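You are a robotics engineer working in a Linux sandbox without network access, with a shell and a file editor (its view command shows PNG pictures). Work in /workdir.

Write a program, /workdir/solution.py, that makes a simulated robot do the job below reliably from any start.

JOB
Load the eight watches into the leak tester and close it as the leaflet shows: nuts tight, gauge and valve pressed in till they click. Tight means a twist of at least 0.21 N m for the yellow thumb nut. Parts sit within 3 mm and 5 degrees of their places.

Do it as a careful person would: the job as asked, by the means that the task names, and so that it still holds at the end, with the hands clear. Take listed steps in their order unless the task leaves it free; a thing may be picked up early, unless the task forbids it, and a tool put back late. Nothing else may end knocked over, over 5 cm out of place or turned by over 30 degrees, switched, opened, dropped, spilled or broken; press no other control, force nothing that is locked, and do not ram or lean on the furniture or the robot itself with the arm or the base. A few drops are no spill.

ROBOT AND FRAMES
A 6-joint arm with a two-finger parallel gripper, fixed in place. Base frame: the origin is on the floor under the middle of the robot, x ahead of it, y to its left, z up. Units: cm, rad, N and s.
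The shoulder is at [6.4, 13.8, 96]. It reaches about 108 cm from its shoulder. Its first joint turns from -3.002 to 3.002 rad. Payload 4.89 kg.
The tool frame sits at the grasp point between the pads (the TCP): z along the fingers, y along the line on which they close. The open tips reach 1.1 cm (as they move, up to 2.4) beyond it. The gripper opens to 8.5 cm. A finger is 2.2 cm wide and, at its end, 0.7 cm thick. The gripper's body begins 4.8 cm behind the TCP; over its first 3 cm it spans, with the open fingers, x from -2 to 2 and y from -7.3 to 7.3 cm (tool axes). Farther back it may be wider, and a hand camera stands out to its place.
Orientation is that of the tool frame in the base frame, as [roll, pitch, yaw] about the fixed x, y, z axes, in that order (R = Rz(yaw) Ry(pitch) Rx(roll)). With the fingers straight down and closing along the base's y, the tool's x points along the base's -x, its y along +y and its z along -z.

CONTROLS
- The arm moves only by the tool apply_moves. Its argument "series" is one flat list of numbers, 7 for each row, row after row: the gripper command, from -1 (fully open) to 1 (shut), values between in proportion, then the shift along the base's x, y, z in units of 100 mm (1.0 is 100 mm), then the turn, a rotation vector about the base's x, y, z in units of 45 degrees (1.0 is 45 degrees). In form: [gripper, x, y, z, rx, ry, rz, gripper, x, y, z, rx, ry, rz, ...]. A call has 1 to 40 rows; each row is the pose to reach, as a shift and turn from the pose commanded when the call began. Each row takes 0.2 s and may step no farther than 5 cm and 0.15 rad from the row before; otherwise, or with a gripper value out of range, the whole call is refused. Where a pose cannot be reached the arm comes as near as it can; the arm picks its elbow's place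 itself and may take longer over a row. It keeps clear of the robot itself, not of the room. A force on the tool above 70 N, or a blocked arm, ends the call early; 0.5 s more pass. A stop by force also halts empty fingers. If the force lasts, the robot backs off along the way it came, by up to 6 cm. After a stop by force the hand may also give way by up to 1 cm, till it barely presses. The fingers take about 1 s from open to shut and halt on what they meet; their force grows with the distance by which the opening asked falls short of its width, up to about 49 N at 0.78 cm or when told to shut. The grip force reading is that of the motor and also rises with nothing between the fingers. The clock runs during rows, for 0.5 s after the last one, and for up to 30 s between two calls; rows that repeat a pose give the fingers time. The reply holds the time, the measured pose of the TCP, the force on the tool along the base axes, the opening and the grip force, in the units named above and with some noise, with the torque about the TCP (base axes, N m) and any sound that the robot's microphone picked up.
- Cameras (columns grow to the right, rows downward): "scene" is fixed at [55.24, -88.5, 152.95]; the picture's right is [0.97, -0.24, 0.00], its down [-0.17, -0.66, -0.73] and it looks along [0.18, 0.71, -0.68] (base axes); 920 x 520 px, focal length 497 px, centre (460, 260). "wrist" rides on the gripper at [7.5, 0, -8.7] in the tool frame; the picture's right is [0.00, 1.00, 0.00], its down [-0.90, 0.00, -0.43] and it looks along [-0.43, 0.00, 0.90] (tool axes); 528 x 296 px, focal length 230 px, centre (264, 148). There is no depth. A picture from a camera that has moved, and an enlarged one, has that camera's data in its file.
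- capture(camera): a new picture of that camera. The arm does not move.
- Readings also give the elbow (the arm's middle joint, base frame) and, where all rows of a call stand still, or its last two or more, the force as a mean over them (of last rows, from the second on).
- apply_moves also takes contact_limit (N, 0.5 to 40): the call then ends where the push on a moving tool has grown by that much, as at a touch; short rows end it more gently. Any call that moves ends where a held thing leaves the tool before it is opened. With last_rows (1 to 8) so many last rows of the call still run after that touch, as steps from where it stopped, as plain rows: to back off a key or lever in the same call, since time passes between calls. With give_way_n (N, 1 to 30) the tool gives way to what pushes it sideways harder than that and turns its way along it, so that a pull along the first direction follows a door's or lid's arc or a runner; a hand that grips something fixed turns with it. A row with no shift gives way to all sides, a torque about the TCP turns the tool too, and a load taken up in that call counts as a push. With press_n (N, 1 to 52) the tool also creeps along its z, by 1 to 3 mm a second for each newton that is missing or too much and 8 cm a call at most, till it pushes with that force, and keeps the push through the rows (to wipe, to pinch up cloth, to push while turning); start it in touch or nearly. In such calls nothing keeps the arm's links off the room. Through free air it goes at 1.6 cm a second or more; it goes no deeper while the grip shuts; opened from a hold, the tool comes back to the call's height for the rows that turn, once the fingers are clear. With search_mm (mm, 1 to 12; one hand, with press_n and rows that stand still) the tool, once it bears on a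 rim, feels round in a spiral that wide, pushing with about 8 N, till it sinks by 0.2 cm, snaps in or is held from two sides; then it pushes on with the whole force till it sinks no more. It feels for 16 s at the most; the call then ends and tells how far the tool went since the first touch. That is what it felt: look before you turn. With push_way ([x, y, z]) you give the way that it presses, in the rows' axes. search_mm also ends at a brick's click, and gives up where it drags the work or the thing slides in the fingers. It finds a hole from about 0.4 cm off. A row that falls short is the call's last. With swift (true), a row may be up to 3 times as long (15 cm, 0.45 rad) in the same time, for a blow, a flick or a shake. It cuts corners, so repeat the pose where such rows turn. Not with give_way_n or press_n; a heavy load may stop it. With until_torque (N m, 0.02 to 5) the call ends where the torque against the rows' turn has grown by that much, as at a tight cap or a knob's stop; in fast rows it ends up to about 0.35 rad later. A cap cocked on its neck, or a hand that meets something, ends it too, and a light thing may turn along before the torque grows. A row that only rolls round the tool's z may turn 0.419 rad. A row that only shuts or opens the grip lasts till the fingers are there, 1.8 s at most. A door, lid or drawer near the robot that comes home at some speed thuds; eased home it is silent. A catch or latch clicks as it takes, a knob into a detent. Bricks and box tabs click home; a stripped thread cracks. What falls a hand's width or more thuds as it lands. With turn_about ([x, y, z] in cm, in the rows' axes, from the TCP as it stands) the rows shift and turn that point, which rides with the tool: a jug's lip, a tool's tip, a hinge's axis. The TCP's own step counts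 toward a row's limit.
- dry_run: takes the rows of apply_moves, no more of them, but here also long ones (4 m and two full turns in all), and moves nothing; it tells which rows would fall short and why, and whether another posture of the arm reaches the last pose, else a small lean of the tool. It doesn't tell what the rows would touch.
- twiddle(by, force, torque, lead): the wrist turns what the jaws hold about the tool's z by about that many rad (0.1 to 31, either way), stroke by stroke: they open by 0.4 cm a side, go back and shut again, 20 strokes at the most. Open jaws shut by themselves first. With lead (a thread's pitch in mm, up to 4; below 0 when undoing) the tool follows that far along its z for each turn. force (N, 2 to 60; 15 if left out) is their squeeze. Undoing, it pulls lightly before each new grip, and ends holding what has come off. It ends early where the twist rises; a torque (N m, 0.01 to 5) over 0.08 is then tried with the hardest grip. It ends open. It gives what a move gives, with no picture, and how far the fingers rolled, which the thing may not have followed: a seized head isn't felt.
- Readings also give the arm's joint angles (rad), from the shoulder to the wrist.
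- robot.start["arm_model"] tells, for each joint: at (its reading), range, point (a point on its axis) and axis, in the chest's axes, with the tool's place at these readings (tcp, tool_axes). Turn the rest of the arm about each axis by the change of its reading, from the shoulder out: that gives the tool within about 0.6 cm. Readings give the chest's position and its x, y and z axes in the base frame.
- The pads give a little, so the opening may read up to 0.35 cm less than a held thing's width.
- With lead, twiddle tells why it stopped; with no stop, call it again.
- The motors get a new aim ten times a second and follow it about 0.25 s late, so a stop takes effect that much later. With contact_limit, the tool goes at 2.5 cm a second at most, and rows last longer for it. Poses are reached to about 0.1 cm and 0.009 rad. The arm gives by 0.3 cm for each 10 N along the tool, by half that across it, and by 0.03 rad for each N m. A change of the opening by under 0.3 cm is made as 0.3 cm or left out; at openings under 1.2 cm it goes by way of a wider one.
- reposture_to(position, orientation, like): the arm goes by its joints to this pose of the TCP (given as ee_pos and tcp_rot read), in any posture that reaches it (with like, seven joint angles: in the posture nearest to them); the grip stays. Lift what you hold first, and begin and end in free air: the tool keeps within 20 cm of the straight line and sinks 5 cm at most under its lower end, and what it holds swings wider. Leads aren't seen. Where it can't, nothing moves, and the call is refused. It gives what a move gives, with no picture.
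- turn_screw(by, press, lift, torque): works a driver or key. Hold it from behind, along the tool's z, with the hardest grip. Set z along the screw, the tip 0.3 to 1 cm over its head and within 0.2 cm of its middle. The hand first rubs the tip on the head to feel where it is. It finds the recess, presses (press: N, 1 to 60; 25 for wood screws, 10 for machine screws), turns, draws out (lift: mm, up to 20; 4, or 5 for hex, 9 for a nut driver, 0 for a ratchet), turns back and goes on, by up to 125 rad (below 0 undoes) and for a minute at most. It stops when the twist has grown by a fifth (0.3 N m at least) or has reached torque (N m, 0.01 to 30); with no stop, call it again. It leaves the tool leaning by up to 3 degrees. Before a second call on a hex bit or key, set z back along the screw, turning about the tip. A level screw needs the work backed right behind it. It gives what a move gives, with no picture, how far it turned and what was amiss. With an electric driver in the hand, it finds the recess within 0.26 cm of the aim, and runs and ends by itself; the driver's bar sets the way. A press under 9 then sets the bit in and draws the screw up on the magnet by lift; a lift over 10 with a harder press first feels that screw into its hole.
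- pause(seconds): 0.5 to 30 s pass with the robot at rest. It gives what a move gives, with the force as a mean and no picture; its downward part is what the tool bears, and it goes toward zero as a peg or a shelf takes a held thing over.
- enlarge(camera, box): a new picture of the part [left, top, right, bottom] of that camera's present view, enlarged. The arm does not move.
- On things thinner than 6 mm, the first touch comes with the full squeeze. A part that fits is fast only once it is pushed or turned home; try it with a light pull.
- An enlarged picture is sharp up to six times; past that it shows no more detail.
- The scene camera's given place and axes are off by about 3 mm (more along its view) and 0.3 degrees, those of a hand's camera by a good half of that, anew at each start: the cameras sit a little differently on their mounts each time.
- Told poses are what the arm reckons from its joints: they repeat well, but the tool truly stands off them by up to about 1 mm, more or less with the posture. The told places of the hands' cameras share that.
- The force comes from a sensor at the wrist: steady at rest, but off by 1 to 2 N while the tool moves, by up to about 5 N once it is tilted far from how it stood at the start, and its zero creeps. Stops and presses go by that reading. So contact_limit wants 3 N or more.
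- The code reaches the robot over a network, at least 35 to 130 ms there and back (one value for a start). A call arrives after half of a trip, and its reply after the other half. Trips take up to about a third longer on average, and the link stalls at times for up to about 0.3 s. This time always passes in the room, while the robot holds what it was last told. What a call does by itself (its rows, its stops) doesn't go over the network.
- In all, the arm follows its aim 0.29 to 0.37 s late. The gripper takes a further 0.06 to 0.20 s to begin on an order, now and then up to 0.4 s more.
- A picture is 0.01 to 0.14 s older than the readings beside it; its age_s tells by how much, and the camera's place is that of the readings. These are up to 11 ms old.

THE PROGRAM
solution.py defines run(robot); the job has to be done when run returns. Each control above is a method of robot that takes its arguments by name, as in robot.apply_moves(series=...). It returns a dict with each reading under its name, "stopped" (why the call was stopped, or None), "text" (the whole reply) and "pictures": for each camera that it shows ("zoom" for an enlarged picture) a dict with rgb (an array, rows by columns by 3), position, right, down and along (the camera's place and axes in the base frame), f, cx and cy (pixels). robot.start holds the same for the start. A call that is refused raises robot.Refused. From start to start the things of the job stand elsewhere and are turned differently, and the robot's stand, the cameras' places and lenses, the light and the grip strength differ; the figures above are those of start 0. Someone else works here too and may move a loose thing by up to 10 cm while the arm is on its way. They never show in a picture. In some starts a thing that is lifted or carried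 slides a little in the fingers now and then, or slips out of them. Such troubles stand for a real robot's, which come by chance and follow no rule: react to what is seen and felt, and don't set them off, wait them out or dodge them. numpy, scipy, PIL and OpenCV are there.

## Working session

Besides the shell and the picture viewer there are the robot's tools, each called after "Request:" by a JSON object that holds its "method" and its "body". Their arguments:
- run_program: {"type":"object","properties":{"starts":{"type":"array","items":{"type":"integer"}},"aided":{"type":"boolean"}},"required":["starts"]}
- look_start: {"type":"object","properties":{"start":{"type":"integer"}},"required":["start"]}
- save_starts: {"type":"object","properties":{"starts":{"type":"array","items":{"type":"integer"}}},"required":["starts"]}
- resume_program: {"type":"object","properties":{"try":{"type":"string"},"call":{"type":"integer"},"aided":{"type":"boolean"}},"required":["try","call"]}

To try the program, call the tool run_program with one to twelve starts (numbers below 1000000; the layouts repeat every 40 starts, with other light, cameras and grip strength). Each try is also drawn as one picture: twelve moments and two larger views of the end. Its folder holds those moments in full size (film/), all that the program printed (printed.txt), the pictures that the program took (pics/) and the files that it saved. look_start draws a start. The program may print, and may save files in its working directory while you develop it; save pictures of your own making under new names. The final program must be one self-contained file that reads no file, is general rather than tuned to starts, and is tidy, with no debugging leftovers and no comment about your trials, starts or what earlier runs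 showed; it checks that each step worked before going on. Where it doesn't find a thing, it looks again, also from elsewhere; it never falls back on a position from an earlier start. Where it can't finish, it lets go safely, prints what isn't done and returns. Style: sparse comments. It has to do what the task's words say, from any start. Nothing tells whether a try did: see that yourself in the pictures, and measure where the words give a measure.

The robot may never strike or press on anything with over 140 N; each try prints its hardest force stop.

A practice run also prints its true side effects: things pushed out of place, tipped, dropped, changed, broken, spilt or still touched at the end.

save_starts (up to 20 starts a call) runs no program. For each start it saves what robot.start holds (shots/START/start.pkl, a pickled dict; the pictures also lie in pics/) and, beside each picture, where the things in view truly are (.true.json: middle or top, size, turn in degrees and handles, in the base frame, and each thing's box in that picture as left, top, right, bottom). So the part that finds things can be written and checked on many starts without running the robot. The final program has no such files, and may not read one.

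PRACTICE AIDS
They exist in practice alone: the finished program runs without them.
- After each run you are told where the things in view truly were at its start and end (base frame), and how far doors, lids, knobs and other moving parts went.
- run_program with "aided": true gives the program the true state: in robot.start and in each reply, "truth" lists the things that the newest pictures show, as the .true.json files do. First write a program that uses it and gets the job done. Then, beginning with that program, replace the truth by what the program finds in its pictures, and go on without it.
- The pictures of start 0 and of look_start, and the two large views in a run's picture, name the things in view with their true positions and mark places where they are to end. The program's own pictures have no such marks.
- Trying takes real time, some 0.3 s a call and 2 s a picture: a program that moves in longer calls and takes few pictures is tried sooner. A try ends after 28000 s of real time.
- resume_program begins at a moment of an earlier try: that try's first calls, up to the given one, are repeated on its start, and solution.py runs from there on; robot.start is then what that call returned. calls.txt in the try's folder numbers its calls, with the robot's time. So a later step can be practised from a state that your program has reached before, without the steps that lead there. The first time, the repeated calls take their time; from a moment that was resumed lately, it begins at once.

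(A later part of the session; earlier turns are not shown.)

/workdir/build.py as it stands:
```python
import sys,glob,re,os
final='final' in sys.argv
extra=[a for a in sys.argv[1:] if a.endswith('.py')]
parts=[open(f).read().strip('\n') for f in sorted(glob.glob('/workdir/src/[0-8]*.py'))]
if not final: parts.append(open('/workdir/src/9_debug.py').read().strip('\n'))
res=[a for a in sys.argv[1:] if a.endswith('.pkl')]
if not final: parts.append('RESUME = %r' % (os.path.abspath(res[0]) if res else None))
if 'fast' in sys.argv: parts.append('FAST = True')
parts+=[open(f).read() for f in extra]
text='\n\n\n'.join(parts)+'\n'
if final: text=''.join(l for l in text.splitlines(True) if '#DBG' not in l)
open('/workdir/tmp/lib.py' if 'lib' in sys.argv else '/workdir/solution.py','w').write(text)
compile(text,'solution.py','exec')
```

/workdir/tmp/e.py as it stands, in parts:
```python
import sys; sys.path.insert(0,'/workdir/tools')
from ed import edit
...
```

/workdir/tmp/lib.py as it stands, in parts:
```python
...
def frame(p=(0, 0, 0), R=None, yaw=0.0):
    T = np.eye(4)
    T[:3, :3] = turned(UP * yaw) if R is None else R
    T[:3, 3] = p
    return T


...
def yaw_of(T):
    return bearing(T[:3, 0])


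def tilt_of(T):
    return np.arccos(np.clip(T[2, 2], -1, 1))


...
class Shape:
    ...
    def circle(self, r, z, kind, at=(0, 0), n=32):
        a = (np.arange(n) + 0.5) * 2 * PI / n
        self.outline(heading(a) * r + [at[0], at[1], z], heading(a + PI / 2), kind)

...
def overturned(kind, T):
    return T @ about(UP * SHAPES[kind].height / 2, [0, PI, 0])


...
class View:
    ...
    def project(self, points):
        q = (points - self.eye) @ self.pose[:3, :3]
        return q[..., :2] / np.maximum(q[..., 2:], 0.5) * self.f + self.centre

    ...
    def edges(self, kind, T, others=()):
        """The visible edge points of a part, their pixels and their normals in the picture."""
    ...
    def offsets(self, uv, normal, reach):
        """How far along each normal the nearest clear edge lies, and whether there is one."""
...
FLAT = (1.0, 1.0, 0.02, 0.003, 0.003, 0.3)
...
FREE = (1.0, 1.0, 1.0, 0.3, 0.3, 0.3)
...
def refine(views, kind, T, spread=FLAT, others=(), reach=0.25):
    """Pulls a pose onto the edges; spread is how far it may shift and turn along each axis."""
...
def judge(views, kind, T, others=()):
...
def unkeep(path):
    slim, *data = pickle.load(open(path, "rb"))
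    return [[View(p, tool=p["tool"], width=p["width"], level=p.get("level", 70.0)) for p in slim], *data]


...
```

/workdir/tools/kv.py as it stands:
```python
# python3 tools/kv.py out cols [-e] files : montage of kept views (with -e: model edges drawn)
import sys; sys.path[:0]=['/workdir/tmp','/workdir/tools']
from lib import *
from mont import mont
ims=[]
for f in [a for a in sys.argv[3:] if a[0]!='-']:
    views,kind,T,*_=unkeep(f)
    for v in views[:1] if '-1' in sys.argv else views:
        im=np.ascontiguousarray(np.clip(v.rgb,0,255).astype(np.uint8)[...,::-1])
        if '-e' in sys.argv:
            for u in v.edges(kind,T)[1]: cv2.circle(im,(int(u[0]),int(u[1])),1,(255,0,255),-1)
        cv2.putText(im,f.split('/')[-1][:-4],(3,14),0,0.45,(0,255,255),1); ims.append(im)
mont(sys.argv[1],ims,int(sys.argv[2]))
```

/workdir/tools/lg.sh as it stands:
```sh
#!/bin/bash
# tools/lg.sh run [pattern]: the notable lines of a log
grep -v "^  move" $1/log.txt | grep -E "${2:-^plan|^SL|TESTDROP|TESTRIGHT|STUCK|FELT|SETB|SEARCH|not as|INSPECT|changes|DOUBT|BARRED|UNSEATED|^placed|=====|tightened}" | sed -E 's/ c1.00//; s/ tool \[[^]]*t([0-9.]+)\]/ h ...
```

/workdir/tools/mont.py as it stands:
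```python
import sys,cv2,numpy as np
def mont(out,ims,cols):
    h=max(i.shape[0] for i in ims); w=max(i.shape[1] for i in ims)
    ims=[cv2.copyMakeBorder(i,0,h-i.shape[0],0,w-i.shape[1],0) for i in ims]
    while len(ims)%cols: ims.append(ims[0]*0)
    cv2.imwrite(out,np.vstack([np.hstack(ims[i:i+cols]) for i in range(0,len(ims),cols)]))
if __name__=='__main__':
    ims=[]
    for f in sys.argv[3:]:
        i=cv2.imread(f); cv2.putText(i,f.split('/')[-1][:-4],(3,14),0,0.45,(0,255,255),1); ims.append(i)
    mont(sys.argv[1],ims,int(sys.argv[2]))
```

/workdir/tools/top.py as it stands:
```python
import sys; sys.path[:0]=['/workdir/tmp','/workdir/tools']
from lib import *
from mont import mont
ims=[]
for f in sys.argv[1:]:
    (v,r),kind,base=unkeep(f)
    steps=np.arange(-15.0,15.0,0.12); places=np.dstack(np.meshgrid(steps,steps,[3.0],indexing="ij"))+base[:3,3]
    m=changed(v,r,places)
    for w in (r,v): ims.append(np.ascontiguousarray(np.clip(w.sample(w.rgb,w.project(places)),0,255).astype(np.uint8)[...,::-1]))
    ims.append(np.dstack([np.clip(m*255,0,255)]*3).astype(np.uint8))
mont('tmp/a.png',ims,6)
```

```bash
cd /workdir && for s in 0 8; do echo "#### $s"; tools/lg.sh runs/018_start$s | tail -n +7; done
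```

```text
#### 0
===== lower watches call 71 time 123.5 cpu 12
plan watch[76.55 -40.94 74.03 y108.0 t0.0] s0.90 n100 final hand180.0 cost 0.48 0.8 to0.1
DOUBT watch[76.51 -40.94 74.02 y107.1 t0.0] s0.90 n100
plan watch[75.31 -48.76 74.02 y109.8 t0.1] s0.91 n100 final hand179.9 cost 0.47 0.8 to0.1
TESTDROP watch
SLIPPED watch [89.87 -3.68 83.57 y-0.1 t0.3] 162.3 5.47 0.1 
SEARCH watch 1
changes [[89.9, -3.8, 77.0]]
INSPECT [89.8 -3.8 78.1] 1 watch[89.91 -3.67 77.26 y0.5 t0.6] s0.86 c0.95 n300 TRUTH [([89.9, -3.6, 77.8], 1.0, 0)]
plan watch[89.91 -3.67 77.26 y0.5 t0.6] s0.86 c0.95 n300 final hand179.4 cost 1.92 0.8 to0.1
placed watch[85.93 0.32 77.25 y89.8 t0.7] s0.93 c0.78 n100 [0.05 0.04 0.01 y-0.2 t0.8]
plan watch[75.17 -26.42 74.02 y154.3 t0.1] s0.87 n100 final hand179.9 cost 0.48 0.8 to0.1
TESTDROP watch
SLIPPED watch [77.98 -19.32 88.00 y-46.6 t25.3] 243.1 5.47 0.1 heard: thud
SEARCH watch 1
changes []
plan watch[75.28 -18.26 74.02 y88.5 t0.0] s0.81 n100 final hand180.0 cost 0.52 0.8 to0.1
placed watch[85.97 -7.56 77.25 y-89.5 t0.3] s0.92 c0.83 n100 [0.02 -0.00 0.00 y0.5 t0.4]
plan watch[67.54 -19.00 74.03 y22.9 t0.0] s0.76 c0.87 n100 final hand180.0 cost 0.69 0.8 to0.1
TESTDROP watch
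SLIPPED watch [82.96 -3.64 87.90 y-179.8 t20.4] 305.0 5.47 0.1 heard: thud
SEARCH watch 1
changes [[82.9, -3.7, 77.0]]
INSPECT [83.  -3.7 78.1] 2 watch[82.89 -3.66 77.49 y2.3 t8.3] s0.87 n300 TRUTH [([82.8, -3.6, 78.0], -178.0, 8)]
plan watch[82.89 -3.66 77.49 y2.3 t8.3] s0.87 n300 RELAY hand171.1 cost 1.71 0.8 to0.0
plan watch[80.00 14.00 74.03 y2.2 t0.0] s0.00 c0.00 n0 final hand180.0 cost 0.54 0.8 to0.1
placed watch[82.02 -3.65 77.28 y-179.8 t2.3] s0.99 n100 [0.06 0.01 0.04 y0.2 t2.4]
plan watch[67.05 -36.78 74.02 y87.2 t0.0] s0.71 n100 final hand180.0 cost 0.63 0.8 to0.1
TESTDROP watch
SLIPPED watch [84.06 -11.19 89.33 y74.0 t38.2] 427.1 5.47 0.1 heard: thud
SEARCH watch 1
changes [[83.0, -9.4, 77.0]]
INSPECT [83.1 -9.2 78.2] 3 watch[82.91 -9.07 77.48 y61.6 t58.1] s0.82 n248 TRUTH [([82.7, -9.4, 77.7], 62.0, 58)]
plan watch[82.91 -9.07 77.48 y61.6 t58.1] s0.82 n248 RELAY hand122.7 cost 1.91 0.8 to0.0
plan watch[68.00 -22.00 74.03 y61.5 t0.0] s0.00 c0.00 n0 final hand180.0 cost 0.61 0.8 to0.1
placed watch[89.85 -3.61 77.28 y-0.3 t1.9] s0.97 n100 [-0.03 0.02 0.02 y-0.4 t2.0]
#### 8
===== lower watches call 71 time 127.9 cpu 12
plan watch[65.66 -43.22 73.97 y152.1 t0.0] s0.75 n100 final hand180.0 cost 0.46 0.8 to0.1
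placed watch[84.96 -13.54 77.10 y-0.6 t2.1] s0.95 n100 [0.03 -0.07 -0.09 y-0.8 t2.1]
plan watch[59.52 -43.63 73.96 y8.3 t0.0] s0.82 c0.77 n100 final hand180.0 cost 0.62 0.8 to0.1
TESTDROP watch
SLIPPED watch [63.64 -37.08 79.03 y169.8 t0.4] 183.6 5.48 0.0 
SEARCH watch 1
changes []
INSPECT [ 63.3 -37.5  74.9] 3 watch[62.85 -37.01 74.81 y9.3 t22.3] s0.91 n300 TRUTH [([63.0, -37.2, 75.3], -171.0, 22)]
plan watch[69.29 -49.28 73.97 y82.7 t0.1] s0.66 n100 final hand179.9 cost 0.62 0.8 to0.1
placed watch[81.01 -17.42 77.17 y-90.1 t0.2] s0.93 c0.78 n100 [0.04 -0.03 -0.02 y-0.3 t0.1]
plan watch[66.62 -55.24 73.97 y-11.0 t0.1] s0.73 n100 final hand179.9 cost 0.64 0.8 to0.1
DOUBT watch[66.62 -55.24 73.97 y-11.0 t0.1] s0.73 n100
plan watch[66.70 -61.86 73.97 y-11.1 t0.0] s0.86 n100 final hand180.0 cost 0.66 0.8 to0.1
TESTDROP watch
SLIPPED watch [75.56 -27.61 89.23 y56.0 t35.6] 294.7 5.48 0.0 heard: thud
SEARCH watch 1
changes []
INSPECT [ 75.9 -32.1  74.7] 1 watch[75.88 -31.91 75.36 y-96.4 t163.3] s0.67 n144 TRUTH [([75.9, -32.1, 74.5], 84.0, 180)]
TESTRIGHT watch[75.88 -31.91 75.36 y-96.4 t163.3] s0.67 n144 True
plan watch[75.88 -31.91 75.36 y-96.4 t163.3] s0.67 n144 RELAY hand145.6 cost 2.39 0.8 to76.2
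SEARCH watch 1
changes []
INSPECT [ 72.2 -43.9  74.9] 1 watch[72.15 -43.40 75.61 y23.4 t89.8] s0.85 c0.79 n248 TRUTH [([71.9, -43.9, 75.6], -124.0, 90)]
TESTRIGHT watch[72.15 -43.40 75.61 y23.4 t89.8] s0.85 c0.79 n248 True
plan watch[72.15 -43.40 75.61 y23.4 t89.8] s0.85 c0.79 n248 RELAY hand179.9 cost 0.83 0.8 to76.2
DOUBT watch[72.15 -43.40 75.61 y23.4 t89.8] s0.85 c0.79 n248
INSPECT [ 71.8 -43.9  75.6] 1 watch[72.17 -43.40 75.62 y24.9 t89.8] s0.84 c0.98 n248 TRUTH [([71.9, -43.9, 75.6], -124.0, 90)]
TESTRIGHT watch[72.17 -43.40 75.62 y24.9 t89.8] s0.84 c0.98 n248 True
plan watch[72.17 -43.40 75.62 y24.9 t89.8] s0.84 c0.98 n248 RELAY hand179.9 cost 0.83 0.8 to76.2
DOUBT watch[72.17 -43.40 75.62 y24.9 t89.8] s0.84 c0.98 n248
INSPECT [ 71.9 -43.9  75.6] 1 watch[72.17 -43.40 75.59 y37.2 t89.9] s0.88 n248 TRUTH [([71.9, -43.9, 75.6], -124.0, 90)]
TESTRIGHT watch[72.17 -43.40 75.59 y37.2 t89.9] s0.88 n248 True
plan watch[72.17 -43.40 75.59 y37.2 t89.9] s0.88 n248 RELAY hand180.0 cost 0.83 0.8 to76.2
DOUBT watch[72.17 -43.40 75.59 y37.2 t89.9] s0.88 n248
INSPECT [ 71.9 -43.9  75.6] 1 watch[72.20 -43.39 75.63 y-41.3 t90.0] s0.84 c0.93 n248 TRUTH [([71.9, -43.9, 75.6], -124.0, 90)]
TESTRIGHT watch[72.20 -43.39 75.63 y-41.3 t90.0] s0.84 c0.93 n248 True
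plan watch[72.20 -43.39 75.63 y-41.3 t90.0] s0.84 c0.93 n248 RELAY hand179.9 cost 0.83 0.8 to76.2
DOUBT watch[72.20 -43.39 75.63 y-41.3 t90.0] s0.84 c0.93 n248
INSPECT [ 71.9 -43.8  75.6] 1 watch[72.17 -43.40 75.63 y-33.1 t90.0] s0.88 n248 TRUTH [([71.9, -43.9, 75.6], -124.0, 90)]
TESTRIGHT watch[72.17 -43.40 75.63 y-33.1 t90.0] s0.88 n248 True
plan watch[72.17 -43.40 75.63 y-33.1 t90.0] s0.88 n248 RELAY hand179.7 cost 0.84 0.8 to76.2
DOUBT watch[72.17 -43.40 75.63 y-33.1 t90.0] s0.88 n248
INSPECT [ 71.9 -43.9  75.6] 1 watch[72.17 -43.40 75.64 y53.0 t89.9] s0.83 n248 TRUTH [([71.9, -43.9, 75.6], -124.0, 90)]
TESTRIGHT watch[72.17 -43.40 75.64 y53.0 t89.9] s0.83 n248 True
plan watch[72.17 -43.40 75.64 y53.0 t89.9] s0.83 n248 RELAY hand180.0 cost 0.83 0.8 to76.2
DOUBT watch[72.17 -43.40 75.64 y53.0 t89.9] s0.83 n248
INSPECT [ 71.9 -43.9  75.6] 1 watch[72.17 -43.40 75.62 y34.3 t89.9] s0.85 c0.96 n248 TRUTH [([71.9, -43.9, 75.6], -124.0, 90)]
TESTRIGHT watch[72.17 -43.40 75.62 y34.3 t89.9] s0.85 c0.96 n248 True
plan watch[72.17 -43.40 75.62 y34.3 t89.9] s0.85 c0.96 n248 RELAY hand179.9 cost 0.83 0.8 to76.2
DOUBT watch[72.17 -43.40 75.62 y34.3 t89.9] s0.85 c0.96 n248
INSPECT [ 71.9 -43.9  75.6] 1 watch[72.17 -43.41 75.62 y-28.6 t90.0] s0.87 n248 TRUTH [([71.9, -43.9, 75.6], -124.0, 90)]
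TESTRIGHT watch[72.17 -43.41 75.62 y-28.6 t90.0] s0.87 n248 True
plan watch[72.17 -43.41 75.62 y-28.6 t90.0] s0.87 n248 RELAY hand179.8 cost 0.83 0.8 to76.2
DOUBT watch[72.17 -43.41 75.62 y-28.6 t90.0] s0.87 n248
INSPECT [ 71.9 -43.9  75.6] 1 watch[72.18 -43.40 75.62 y84.3 t89.9] s0.84 n248 TRUTH [([71.9, -43.9, 75.6], -124.0, 90)]
TESTRIGHT watch[72.18 -43.40 75.62 y84.3 t89.9] s0.84 n248 True
plan watch[72.18 -43.40 75.62 y84.3 t89.9] s0.84 n248 RELAY hand179.9 cost 0.83 0.8 to76.2
DOUBT watch[72.18 -43.40 75.62 y84.3 t89.9] s0.84 n248
INSPECT [ 71.9 -43.9  75.6] 1 watch[72.18 -43.40 75.63 y-17.3 t90.0] s0.86 n248 TRUTH [([71.9, -43.9, 75.6], -124.0, 90)]
TESTRIGHT watch[72.18 -43.40 75.63 y-17.3 t90.0] s0.86 n248 True
plan watch[72.18 -43.40 75.63 y-17.3 t90.0] s0.86 n248 RELAY hand179.9 cost 0.83 0.8 to76.2
DOUBT watch[72.18 -43.40 75.63 y-17.3 t90.0] s0.86 n248
INSPECT [ 71.9 -43.9  75.6] 1 watch[72.17 -43.39 75.60 y-11.2 t89.9] s0.87 n248 TRUTH [([71.9, -43.9, 75.6], -124.0, 90)]
TESTRIGHT watch[72.17 -43.39 75.60 y-11.2 t89.9] s0.87 n248 True
plan watch[72.17 -43.39 75.60 y-11.2 t89.9] s0.87 n248 RELAY hand179.9 cost 0.83 0.8 to76.2
DOUBT watch[72.17 -43.39 75.60 y-11.2 t89.9] s0.87 n248
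INSPECT [ 71.9 -43.8  75.6] 1 watch[72.18 -43.40 75.61 y31.7 t89.9] s0.83 c0.87 n248 TRUTH [([71.9, -43.9, 75.6], -124.0, 90)]
TESTRIGHT watch[72.18 -43.40 75.61 y31.7 t89.9] s0.83 c0.87 n248 True
plan watch[72.18 -43.40 75.61 y31.7 t89.9] s0.83 c0.87 n248 RELAY hand179.9 cost 0.83 0.8 to76.2
DOUBT watch[72.18 -43.40 75.61 y31.7 t89.9] s0.83 c0.87 n248
INSPECT [ 71.9 -43.9  75.6] 1 watch[72.18 -43.40 75.59 y26.8 t89.9] s0.85 n248 TRUTH [([71.9, -43.9, 75.6], -124.0, 90)]
TESTRIGHT watch[72.18 -43.40 75.59 y26.8 t89.9] s0.85 n248 True
plan watch[72.18 -43.40 75.59 y26.8 t89.9] s0.85 n248 RELAY hand179.9 cost 0.83 0.8 to76.2
DOUBT watch[72.18 -43.40 75.59 y26.8 t89.9] s0.85 n248
INSPECT [ 71.9 -43.9  75.6] 1 watch[72.14 -43.40 75.62 y12.1 t89.8] s0.84 n248 TRUTH [([71.9, -43.9, 75.6], -124.0, 90)]
```

```bash
cd /workdir && awk '/TESTRIGHT/{n++} n==2' runs/018_start8/log.txt | cut -c1-200 | head -20; ls runs/018_start8/k* | sed -n 35,60p | xargs -n1 basename | tr '\n' ' '; echo; for s in 3 11; do echo "#### $s"; tools/lg.sh runs/018_start$s | tail -n +8 | grep -v "^SLIPPED\|^SEARCH" | head -48; done
```

```text
TESTRIGHT watch[72.15 -43.40 75.61 y23.4 t89.8] s0.85 c0.79 n248 True

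plan watch[72.15 -43.40 75.61 y23.4 t89.8] s0.85 c0.79 n248 RELAY tool [71.84 -43.85 76.98 y55.6 t179.9] cost 0.83 0.8 goal [72.30 -43.56 75.53 y55.6 t76.2]
  move 17 {} [ 71.2  -46.59  92.03] [71.2, -46.54, 92.05] [-0.9, -0.2, -0.3] 5.08 None 
  move 18 {} [ 71.85 -43.86  89.71] [71.86, -43.86, 89.73] [-0.3, -0.8, 0.4] 5.08 None 
  move 3 {} [ 71.85 -43.86  89.71] [71.86, -43.86, 89.73] [-0.5, -0.6, 0.3] 5.48 None 
  move 4 {'contact_limit': 6.0} [ 71.85 -43.86  80.48] [71.84, -43.83, 80.49] [-0.3, -0.4, -0.2] 5.48 None 
close watch[72.19 -43.41 75.63 y-26.6 t89.9] s0.98 c0.00 n48 was [72.15 -43.40 75.61 y23.4 t89.8]
forget watch[72.15 -43.40 75.61 y23.4 t89.8] s0.85 c0.79 n248
DOUBT watch[72.15 -43.40 75.61 y23.4 t89.8] s0.85 c0.79 n248
  move 5 {} [ 71.85 -43.86  89.71] [71.85, -43.82, 89.7] [-0.2, -0.5, -0.4] 5.48 None 
  move 16 {} [ 69.85 -42.44 101.8 ] [69.88, -42.45, 101.77] [-0.7, -0.2, 0.0] 5.48 None 
  move 8 {} [ 65.12 -43.79  94.93] [65.12, -43.76, 94.98] [-0.2, -0.3, -0.4] 5.48 None 
  move 18 {} [ 71.42 -42.5   95.39] [71.41, -42.56, 95.43] [-0.7, 0.1, 0.1] 5.48 None 
  move 13 {} [ 75.27 -41.72  95.66] [75.26, -41.76, 95.64] [-1.3, -0.3, -0.1] 5.48 None 
  move 17 {} [ 73.2  -44.87  95.47] [73.16, -44.88, 95.47] [0.3, 0.2, -0.2] 5.48 None 
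  move 17 {} [ 71.13 -48.01  95.29] [71.08, -48.02, 95.27] [-0.5, 0.4, -0.6] 5.48 None 
  move 10 {} [ 70.16 -49.49  95.2 ] [70.08, -49.49, 95.24] [-0.4, 0.2, -0.3] 5.48 None 
INSPECT [ 71.8 -43.9  75.6] 1 watch[72.17 -43.40 75.62 y24.9 t89.8] s0.84 c0.98 n248 TRUTH [([71.9, -43.9, 75.6], -124.0, 90)]
k035_placed_watch.pkl k036_wide_watch.pkl k037_close_watch.pkl k038_scout_base.pkl k039_wide_watch.pkl k040_close_watch.pkl k041_grip_watch.pkl k042_top_watch.pkl k043_scout_base.pkl k044_inspect_watch.pkl k045_wide_watch.pkl k046_close_watch.pkl k047_grip_watch.pkl k048_hand_watch.pkl k049_top_watch.pkl k050_scout_base.pkl k051_inspect_watch.pkl k052_wide_watch.pkl k053_close_watch.pkl k054_scout_base.pkl k055_inspect_watch.pkl k056_wide_watch.pkl k057_close_watch.pkl k058_scout_base.pkl k059_inspect_watch.pkl k060_wide_watch.pkl 
#### 3
plan watch[48.95 -48.10 73.99 y157.7 t0.0] s0.87 c0.83 n100 final hand180.0 cost 0.47 0.8 to0.1
TESTDROP watch
changes [[71.2, -16.8, 77.0]]
INSPECT [ 71.2 -16.8  79.3] 3 watch[71.08 -15.31 77.42 y82.2 t7.2] s0.86 c0.92 n296 TRUTH [([71.1, -15.2, 78.0], 82.0, 7)]
plan watch[71.08 -15.31 77.42 y82.2 t7.2] s0.86 c0.92 n296 final hand172.8 cost 2.18 0.8 to0.1
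placed watch[71.03 -14.58 77.15 y89.8 t0.3] s0.94 c0.83 n100 [0.07 0.02 -0.07 y-0.1 t0.2]
plan watch[49.14 -6.91 73.99 y164.5 t0.0] s0.89 c0.78 n100 final hand180.0 cost 0.49 0.8 to0.1
placed watch[71.02 -22.36 77.17 y-90.0 t0.6] s0.98 c0.82 n100 [-0.09 -0.02 -0.04 y0.1 t0.6]
plan watch[60.11 -42.45 73.99 y9.5 t0.0] s0.79 n100 final hand180.0 cost 0.59 0.8 to0.1
TESTDROP watch
changes [[62.1, -22.9, 77.0]]
INSPECT [ 62.  -23.   76.4] 1 watch[61.79 -23.01 75.63 y74.8 t0.3] s0.90 c0.96 n300 TRUTH [([61.8, -23.0, 76.1], 75.0, 0)]
plan watch[61.79 -23.01 75.63 y74.8 t0.3] s0.90 c0.96 n300 RELAY hand145.9 cost 3.46 0.25 to0.0
plan watch[64.00 -36.00 74.00 y14.8 t0.0] s0.00 c0.00 n0 final hand180.0 cost 0.59 0.8 to0.1
placed watch[74.97 -18.55 77.19 y-0.4 t0.5] s0.87 n100 [0.02 0.00 -0.03 y-0.3 t0.4]
plan watch[53.54 -35.37 73.98 y157.5 t0.0] s0.78 n100 final hand180.0 cost 0.65 0.8 to0.1
TESTDROP watch
changes [[67.1, -20.7, 77.0]]
INSPECT [ 67.2 -20.6  78.1] 1 watch[66.59 -19.94 77.55 y21.6 t9.1] s0.88 c0.91 n300 TRUTH [([66.6, -19.8, 78.1], -158.0, 9)]
plan watch[66.59 -19.94 77.55 y21.6 t9.1] s0.88 c0.91 n300 final hand170.9 cost 2.48 0.25 to0.1
placed watch[67.12 -18.48 77.20 y179.4 t1.0] s0.95 n100 [0.02 -0.06 -0.01 y-0.5 t1.0]
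#### 11
plan watch[69.35 -52.23 73.98 y100.0 t0.1] s0.93 n100 final hand179.9 cost 0.47 0.8 to0.1
plan watch[67.59 -46.25 73.97 y44.3 t0.0] s0.95 n100 final hand180.0 cost 0.48 0.8 to0.1
TESTDROP watch
changes [[77.0, -19.9, 77.0]]
INSPECT [ 77.  -19.9  78.2] 1 watch[76.91 -19.72 77.45 y98.6 t6.7] s0.78 n300 TRUTH [([76.8, -19.7, 78.0], 98.0, 6)]
plan watch[76.91 -19.72 77.45 y98.6 t6.7] s0.78 n300 final hand173.3 cost 2.67 0.25 to0.1
placed watch[79.88 -23.48 77.18 y0.0 t1.8] s0.94 n100 [-0.02 -0.01 -0.06 y0.2 t1.9]
plan watch[56.00 -64.00 73.99 y-79.9 t0.0] s0.00 c0.00 n0 final hand180.0 cost 0.59 0.8 to0.1
TESTDROP watch
changes [[75.1, -14.1, 77.0], [68.8, -16.0, 77.0]]
INSPECT [ 75.  -14.   76.3] 1 watch[74.26 -14.42 76.02 y87.6 t163.2] s0.36 n115 TRUTH [([79.8, -23.5, 77.8], 180.0, 0)]
INSPECT [ 68.7 -15.9  76.4] 6 watch[70.71 -17.91 78.95 y41.3 t107.2] s0.35 n226 TRUTH [([79.8, -23.5, 77.8], 180.0, 0)]
plan watch[67.04 -52.02 73.98 y42.3 t0.1] s0.86 n77 final hand179.9 cost 0.64 0.8 to0.1
placed watch[75.98 -19.50 77.21 y90.0 t0.1] s0.94 c0.89 n100 [0.06 0.02 -0.02 y0.1 t0.2]
plan watch[63.77 -38.88 73.98 y34.4 t0.0] s0.83 n100 final hand180.0 cost 0.63 0.8 to0.1
TESTDROP watch
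changes []
INSPECT [ 68.5 -37.7  74.8] 1 watch[68.30 -37.78 75.25 y90.3 t169.9] s0.56 n144 TRUTH [([68.5, -37.8, 74.5], 91.0, 180)]
TESTRIGHT watch[68.30 -37.78 75.25 y90.3 t169.9] s0.56 n144 True
plan watch[68.30 -37.78 75.25 y90.3 t169.9] s0.56 n144 RELAY hand122.1 cost 2.75 0.8 to76.2
changes []
INSPECT [ 70.4 -41.9  74.8] 1 watch[70.26 -41.38 75.61 y120.8 t89.7] s0.62 n248 TRUTH [([70.0, -41.9, 75.6], 63.0, 90)]
TESTRIGHT watch[70.26 -41.38 75.61 y120.8 t89.7] s0.62 n248 True
plan watch[70.26 -41.38 75.61 y120.8 t89.7] s0.62 n248 RELAY hand179.5 cost 0.84 0.8 to76.2
DOUBT watch[70.26 -41.38 75.61 y120.8 t89.7] s0.62 n248
INSPECT [ 70.  -41.9  75.6] 1 watch[70.26 -41.40 75.62 y134.1 t89.7] s0.63 n248 TRUTH [([70.0, -41.9, 75.6], 63.0, 90)]
TESTRIGHT watch[70.26 -41.40 75.62 y134.1 t89.7] s0.63 n248 True
plan watch[70.26 -41.40 75.62 y134.1 t89.7] s0.63 n248 RELAY hand179.1 cost 0.85 0.8 to76.2
DOUBT watch[70.26 -41.40 75.62 y134.1 t89.7] s0.63 n248
INSPECT [ 70.  -41.9  75.6] 1 watch[70.23 -41.39 75.62 y7.1 t89.4] s0.58 n248 TRUTH [([70.0, -41.9, 75.6], 63.0, 90)]
TESTRIGHT watch[70.23 -41.39 75.62 y7.1 t89.4] s0.58 n248 True
plan watch[70.23 -41.39 75.62 y7.1 t89.4] s0.58 n248 RELAY hand179.2 cost 0.85 0.8 to76.2
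DOUBT watch[70.23 -41.39 75.62 y7.1 t89.4] s0.58 n248
INSPECT [ 70.  -41.9  75.6] 1 watch[70.24 -41.39 75.64 y102.7 t89.5] s0.56 n248 TRUTH [([70.0, -41.9, 75.6], 63.0, 90)]
TESTRIGHT watch[70.24 -41.39 75.64 y102.7 t89.5] s0.56 n248 True
plan watch[70.24 -41.39 75.64 y102.7 t89.5] s0.56 n248 RELAY hand179.6 cost 0.84 0.8 to76.2
not as planned watch[70.24 -41.39 75.64 y102.7 t89.5] s0.56 n248 False
plan watch[54.52 -40.12 73.96 y118.4 t0.0] s0.78 c0.87 n100 final hand180.0 cost 0.63 0.8 to0.1
placed watch[75.98 -27.32 77.22 y-90.4 t0.1] s0.96 c0.84 n100 [-0.04 -0.00 -0.00 y-0.3 t0.2]
plan watch[58.13 -56.48 73.96 y25.3 t0.1] s0.74 n100 final hand179.9 cost 1.16 0.8 to0.1
INSPECT [ 72.1 -23.5  78. ] 1 watch[71.50 -23.43 77.64 y-90.5 t178.5] s0.59 c0.10 n71 TRUTH [([76.0, -27.3, 77.8], -90.0, 0)]
INSPECT [ 72.1 -23.5  78. ] 1 spacer[71.77 -23.07 77.54 y-129.3 t109.1] s0.27 c0.00 n121 TRUTH [([59.6, -19.0, 74.6], 104.0, 0)]
plan watch[68.00 -52.00 73.99 y26.0 t0.0] s0.00 c0.00 n0 final hand180.0 cost 0.72 0.8 to0.1
TESTDROP watch
changes [[75.1, -14.5, 77.0], [67.8, -16.3, 77.0]]
INSPECT [ 75.  -14.4  76.5] 2 watch[74.11 -14.37 76.13 y-89.4 t177.7] s0.32 n111 TRUTH [([76.0, -19.5, 77.8], 90.0, 0)]
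INSPECT [ 67.7 -16.2  76.5] 6 watch[70.31 -17.86 83.83 y-78.2 t144.2] s0.43 c0.72 n95 TRUTH [([76.0, -19.5, 77.8], 90.0, 0)]
plan watch[68.22 -40.48 73.98 y86.5 t0.0] s0.88 n100 final hand180.0 cost 0.90 0.8 to0.1
```

```bash
cd /workdir && python3 build.py lib && ls runs/018_start11/k* | xargs -n1 basename | grep -E "top|inspect" | tr '\n' ' '; grep -n -A22 "plan watch\[58.13" runs/018_start11/log.txt | grep -v "  move" | cut -c1-220;  python3 tools/kv.py tmp/b.png 3 -e runs/018_start8/k044_insp* runs/018_start8/k051_insp* $(ls runs/018_start11/k*_inspect* | sed -n 4,5p) runs/018_start8/k053* runs/018_start8/k046* runs/018_start8/k048*; python3 tools/top.py $(ls runs/018_start11/k*_top_* | sed -n '2p;$p')
```

```text
k025_top_watch.pkl k026_inspect_watch.pkl k035_top_watch.pkl k036_inspect_watch.pkl k037_inspect_watch.pkl k047_top_watch.pkl k049_inspect_watch.pkl k054_top_watch.pkl k056_inspect_watch.pkl k060_inspect_watch.pkl k064_inspect_watch.pkl k068_inspect_watch.pkl k080_inspect_watch.pkl k081_inspect_spacer.pkl k085_top_watch.pkl k086_inspect_watch.pkl k087_inspect_watch.pkl 371:plan watch[58.13 -56.48 73.96 y25.3 t0.1] s0.74 c1.00 n100 final tool [58.13 -56.48 76.43 y25.3 t179.9] cost 1.16 0.8 goal [72.10 -23.46 77.22 y179.9 t0.1]
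374-close watch[58.05 -56.39 73.96 y25.7 t0.1] s0.87 c1.00 n100 was [58.13 -56.48 73.96 y25.3 t0.1]
376-close watch[58.06 -56.43 73.99 y25.9 t0.1] s0.96 c0.94 n100 was [58.05 -56.39 73.96 y25.7 t0.1]
380-closed 3.89 17.9
381-gripped watch[58.06 -56.44 74.02 y26.0 t0.2] s1.00 c0.92 n83 free [0.01 -0.00 0.01 y0.1 t0.2] in tool [-0.04 -0.01 -0.07 y0.2 t0.2]
382-crown 34.7 side 1
384-in hand watch[67.96 -52.01 87.36 y26.2 t0.9] s1.00 c0.94 n83 same 0.94 of 1.00 change [-0.01 -0.00 -0.00 y0.1 t0.9] 
388-lowered [-0.02 0.00 0.06 y0.0 t0.2] [0.1, -0.5, 0.6]
```

View /workdir/tmp/b.png

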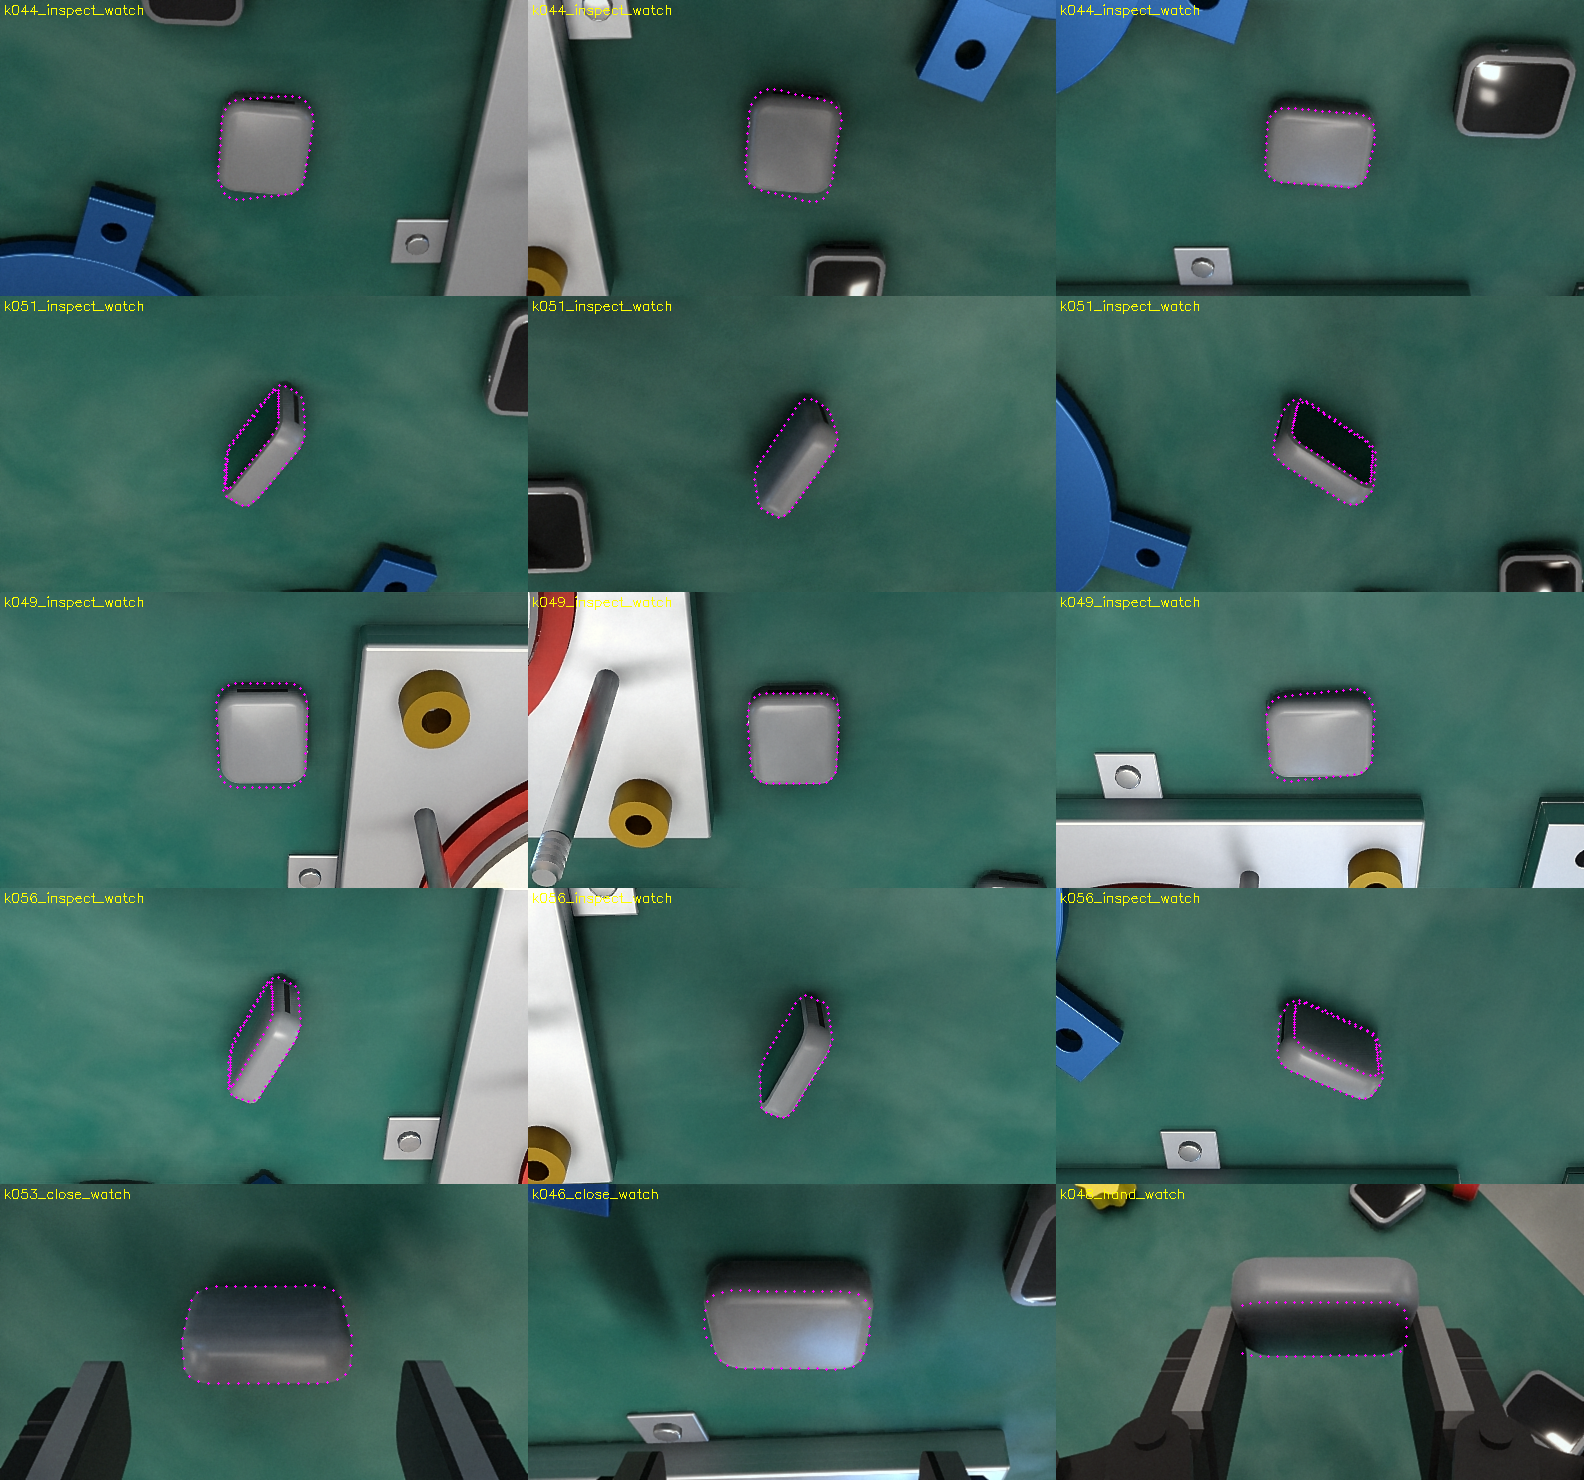

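View /workdir/tmp/a.png

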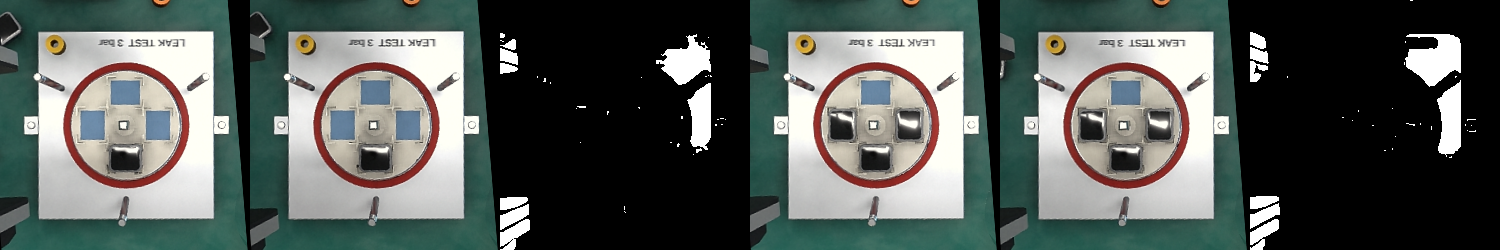

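```bash
cd /workdir && cat > tmp/t2.py <<'E'
import sys,glob; sys.path[:0]=['/workdir/tmp','/workdir/tools']
from lib import *
from mont import mont
cases=[('runs/018_start8/k044_inspect_watch.pkl',(75.9,-32.1),84,73.97),('runs/018_start11/k049_inspect_watch.pkl',(68.5,-37.8),91,73.98)]
for f in glob.glob('runs/017_start0/k*_inspect_*'):
    v,k,T,*_=unkeep(f)
    if tilt_of(T)>2.5: cases.append((f,T[:2,3],np.degrees(yaw_of(T)),74.02))
ims=[]
for f,xy,yaw,z in cases:
    views,kind,T,mids,others=unkeep(f)
    S=overturned('watch',frame([*xy,z],yaw=np.radians(yaw)))
    a=refine(views,'watch',S,FLAT,others,0.15); b=refine(views,'watch',a.pose,FREE,others,0.15)
    print(f,judge(views,kind,T,others),judge(views,kind,S,others),a,b,sep='\n  ')
    for v in views:
        P,uv,n=v.edges('watch',a.pose); c=v.project(a.middle).astype(int)
        gap,found=v.offsets(uv,n,2.0)
        im=cv2.resize(np.ascontiguousarray(np.clip(v.rgb[c[1]-70:c[1]+70,c[0]-70:c[0]+70]*1.3,0,255).astype(np.uint8)[...,::-1]),None,fx=3,fy=3,interpolation=cv2.INTER_CUBIC)
        for u,g,ok in zip(uv,gap,found): cv2.circle(im,tuple(((u-c+70)*3).astype(int)),1,(0,255,0) if ok and abs(g)<0.9 else (255,0,255) if ok else (0,0,255),-1)
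        ims.append(im)
mont('tmp/a.png',ims,3)
E
python3 tmp/t2.py
```

```text
runs/018_start8/k044_inspect_watch.pkl
  watch[75.88 -31.91 75.36 y-96.4 t163.3] s0.67 c1.00 n144
  watch[75.90 -32.10 75.07 y-96.0 t180.0] s0.80 c1.00 n144
  watch[75.88 -32.10 75.06 y-96.1 t179.9] s0.78 c1.00 n144
  watch[75.85 -32.09 75.08 y-96.2 t177.5] s0.81 c1.00 n144
runs/018_start11/k049_inspect_watch.pkl
  watch[68.30 -37.78 75.25 y90.3 t169.9] s0.57 c1.00 n144
  watch[68.50 -37.80 75.08 y-89.0 t180.0] s0.48 c1.00 n144
  watch[68.45 -37.74 75.08 y-88.6 t180.0] s0.69 c1.00 n144
  watch[68.44 -37.75 75.07 y-88.9 t178.7] s0.69 c1.00 n144
runs/017_start0/k033_inspect_watch.pkl
  watch[79.79 -23.05 75.13 y123.6 t178.5] s0.82 c1.00 n144
  watch[79.79 -23.05 75.12 y-56.4 t180.0] s0.72 c1.00 n144
  watch[79.80 -23.07 75.12 y-56.6 t179.9] s0.78 c1.00 n144
  watch[79.79 -23.06 75.13 y-56.6 t178.8] s0.78 c1.00 n144
```

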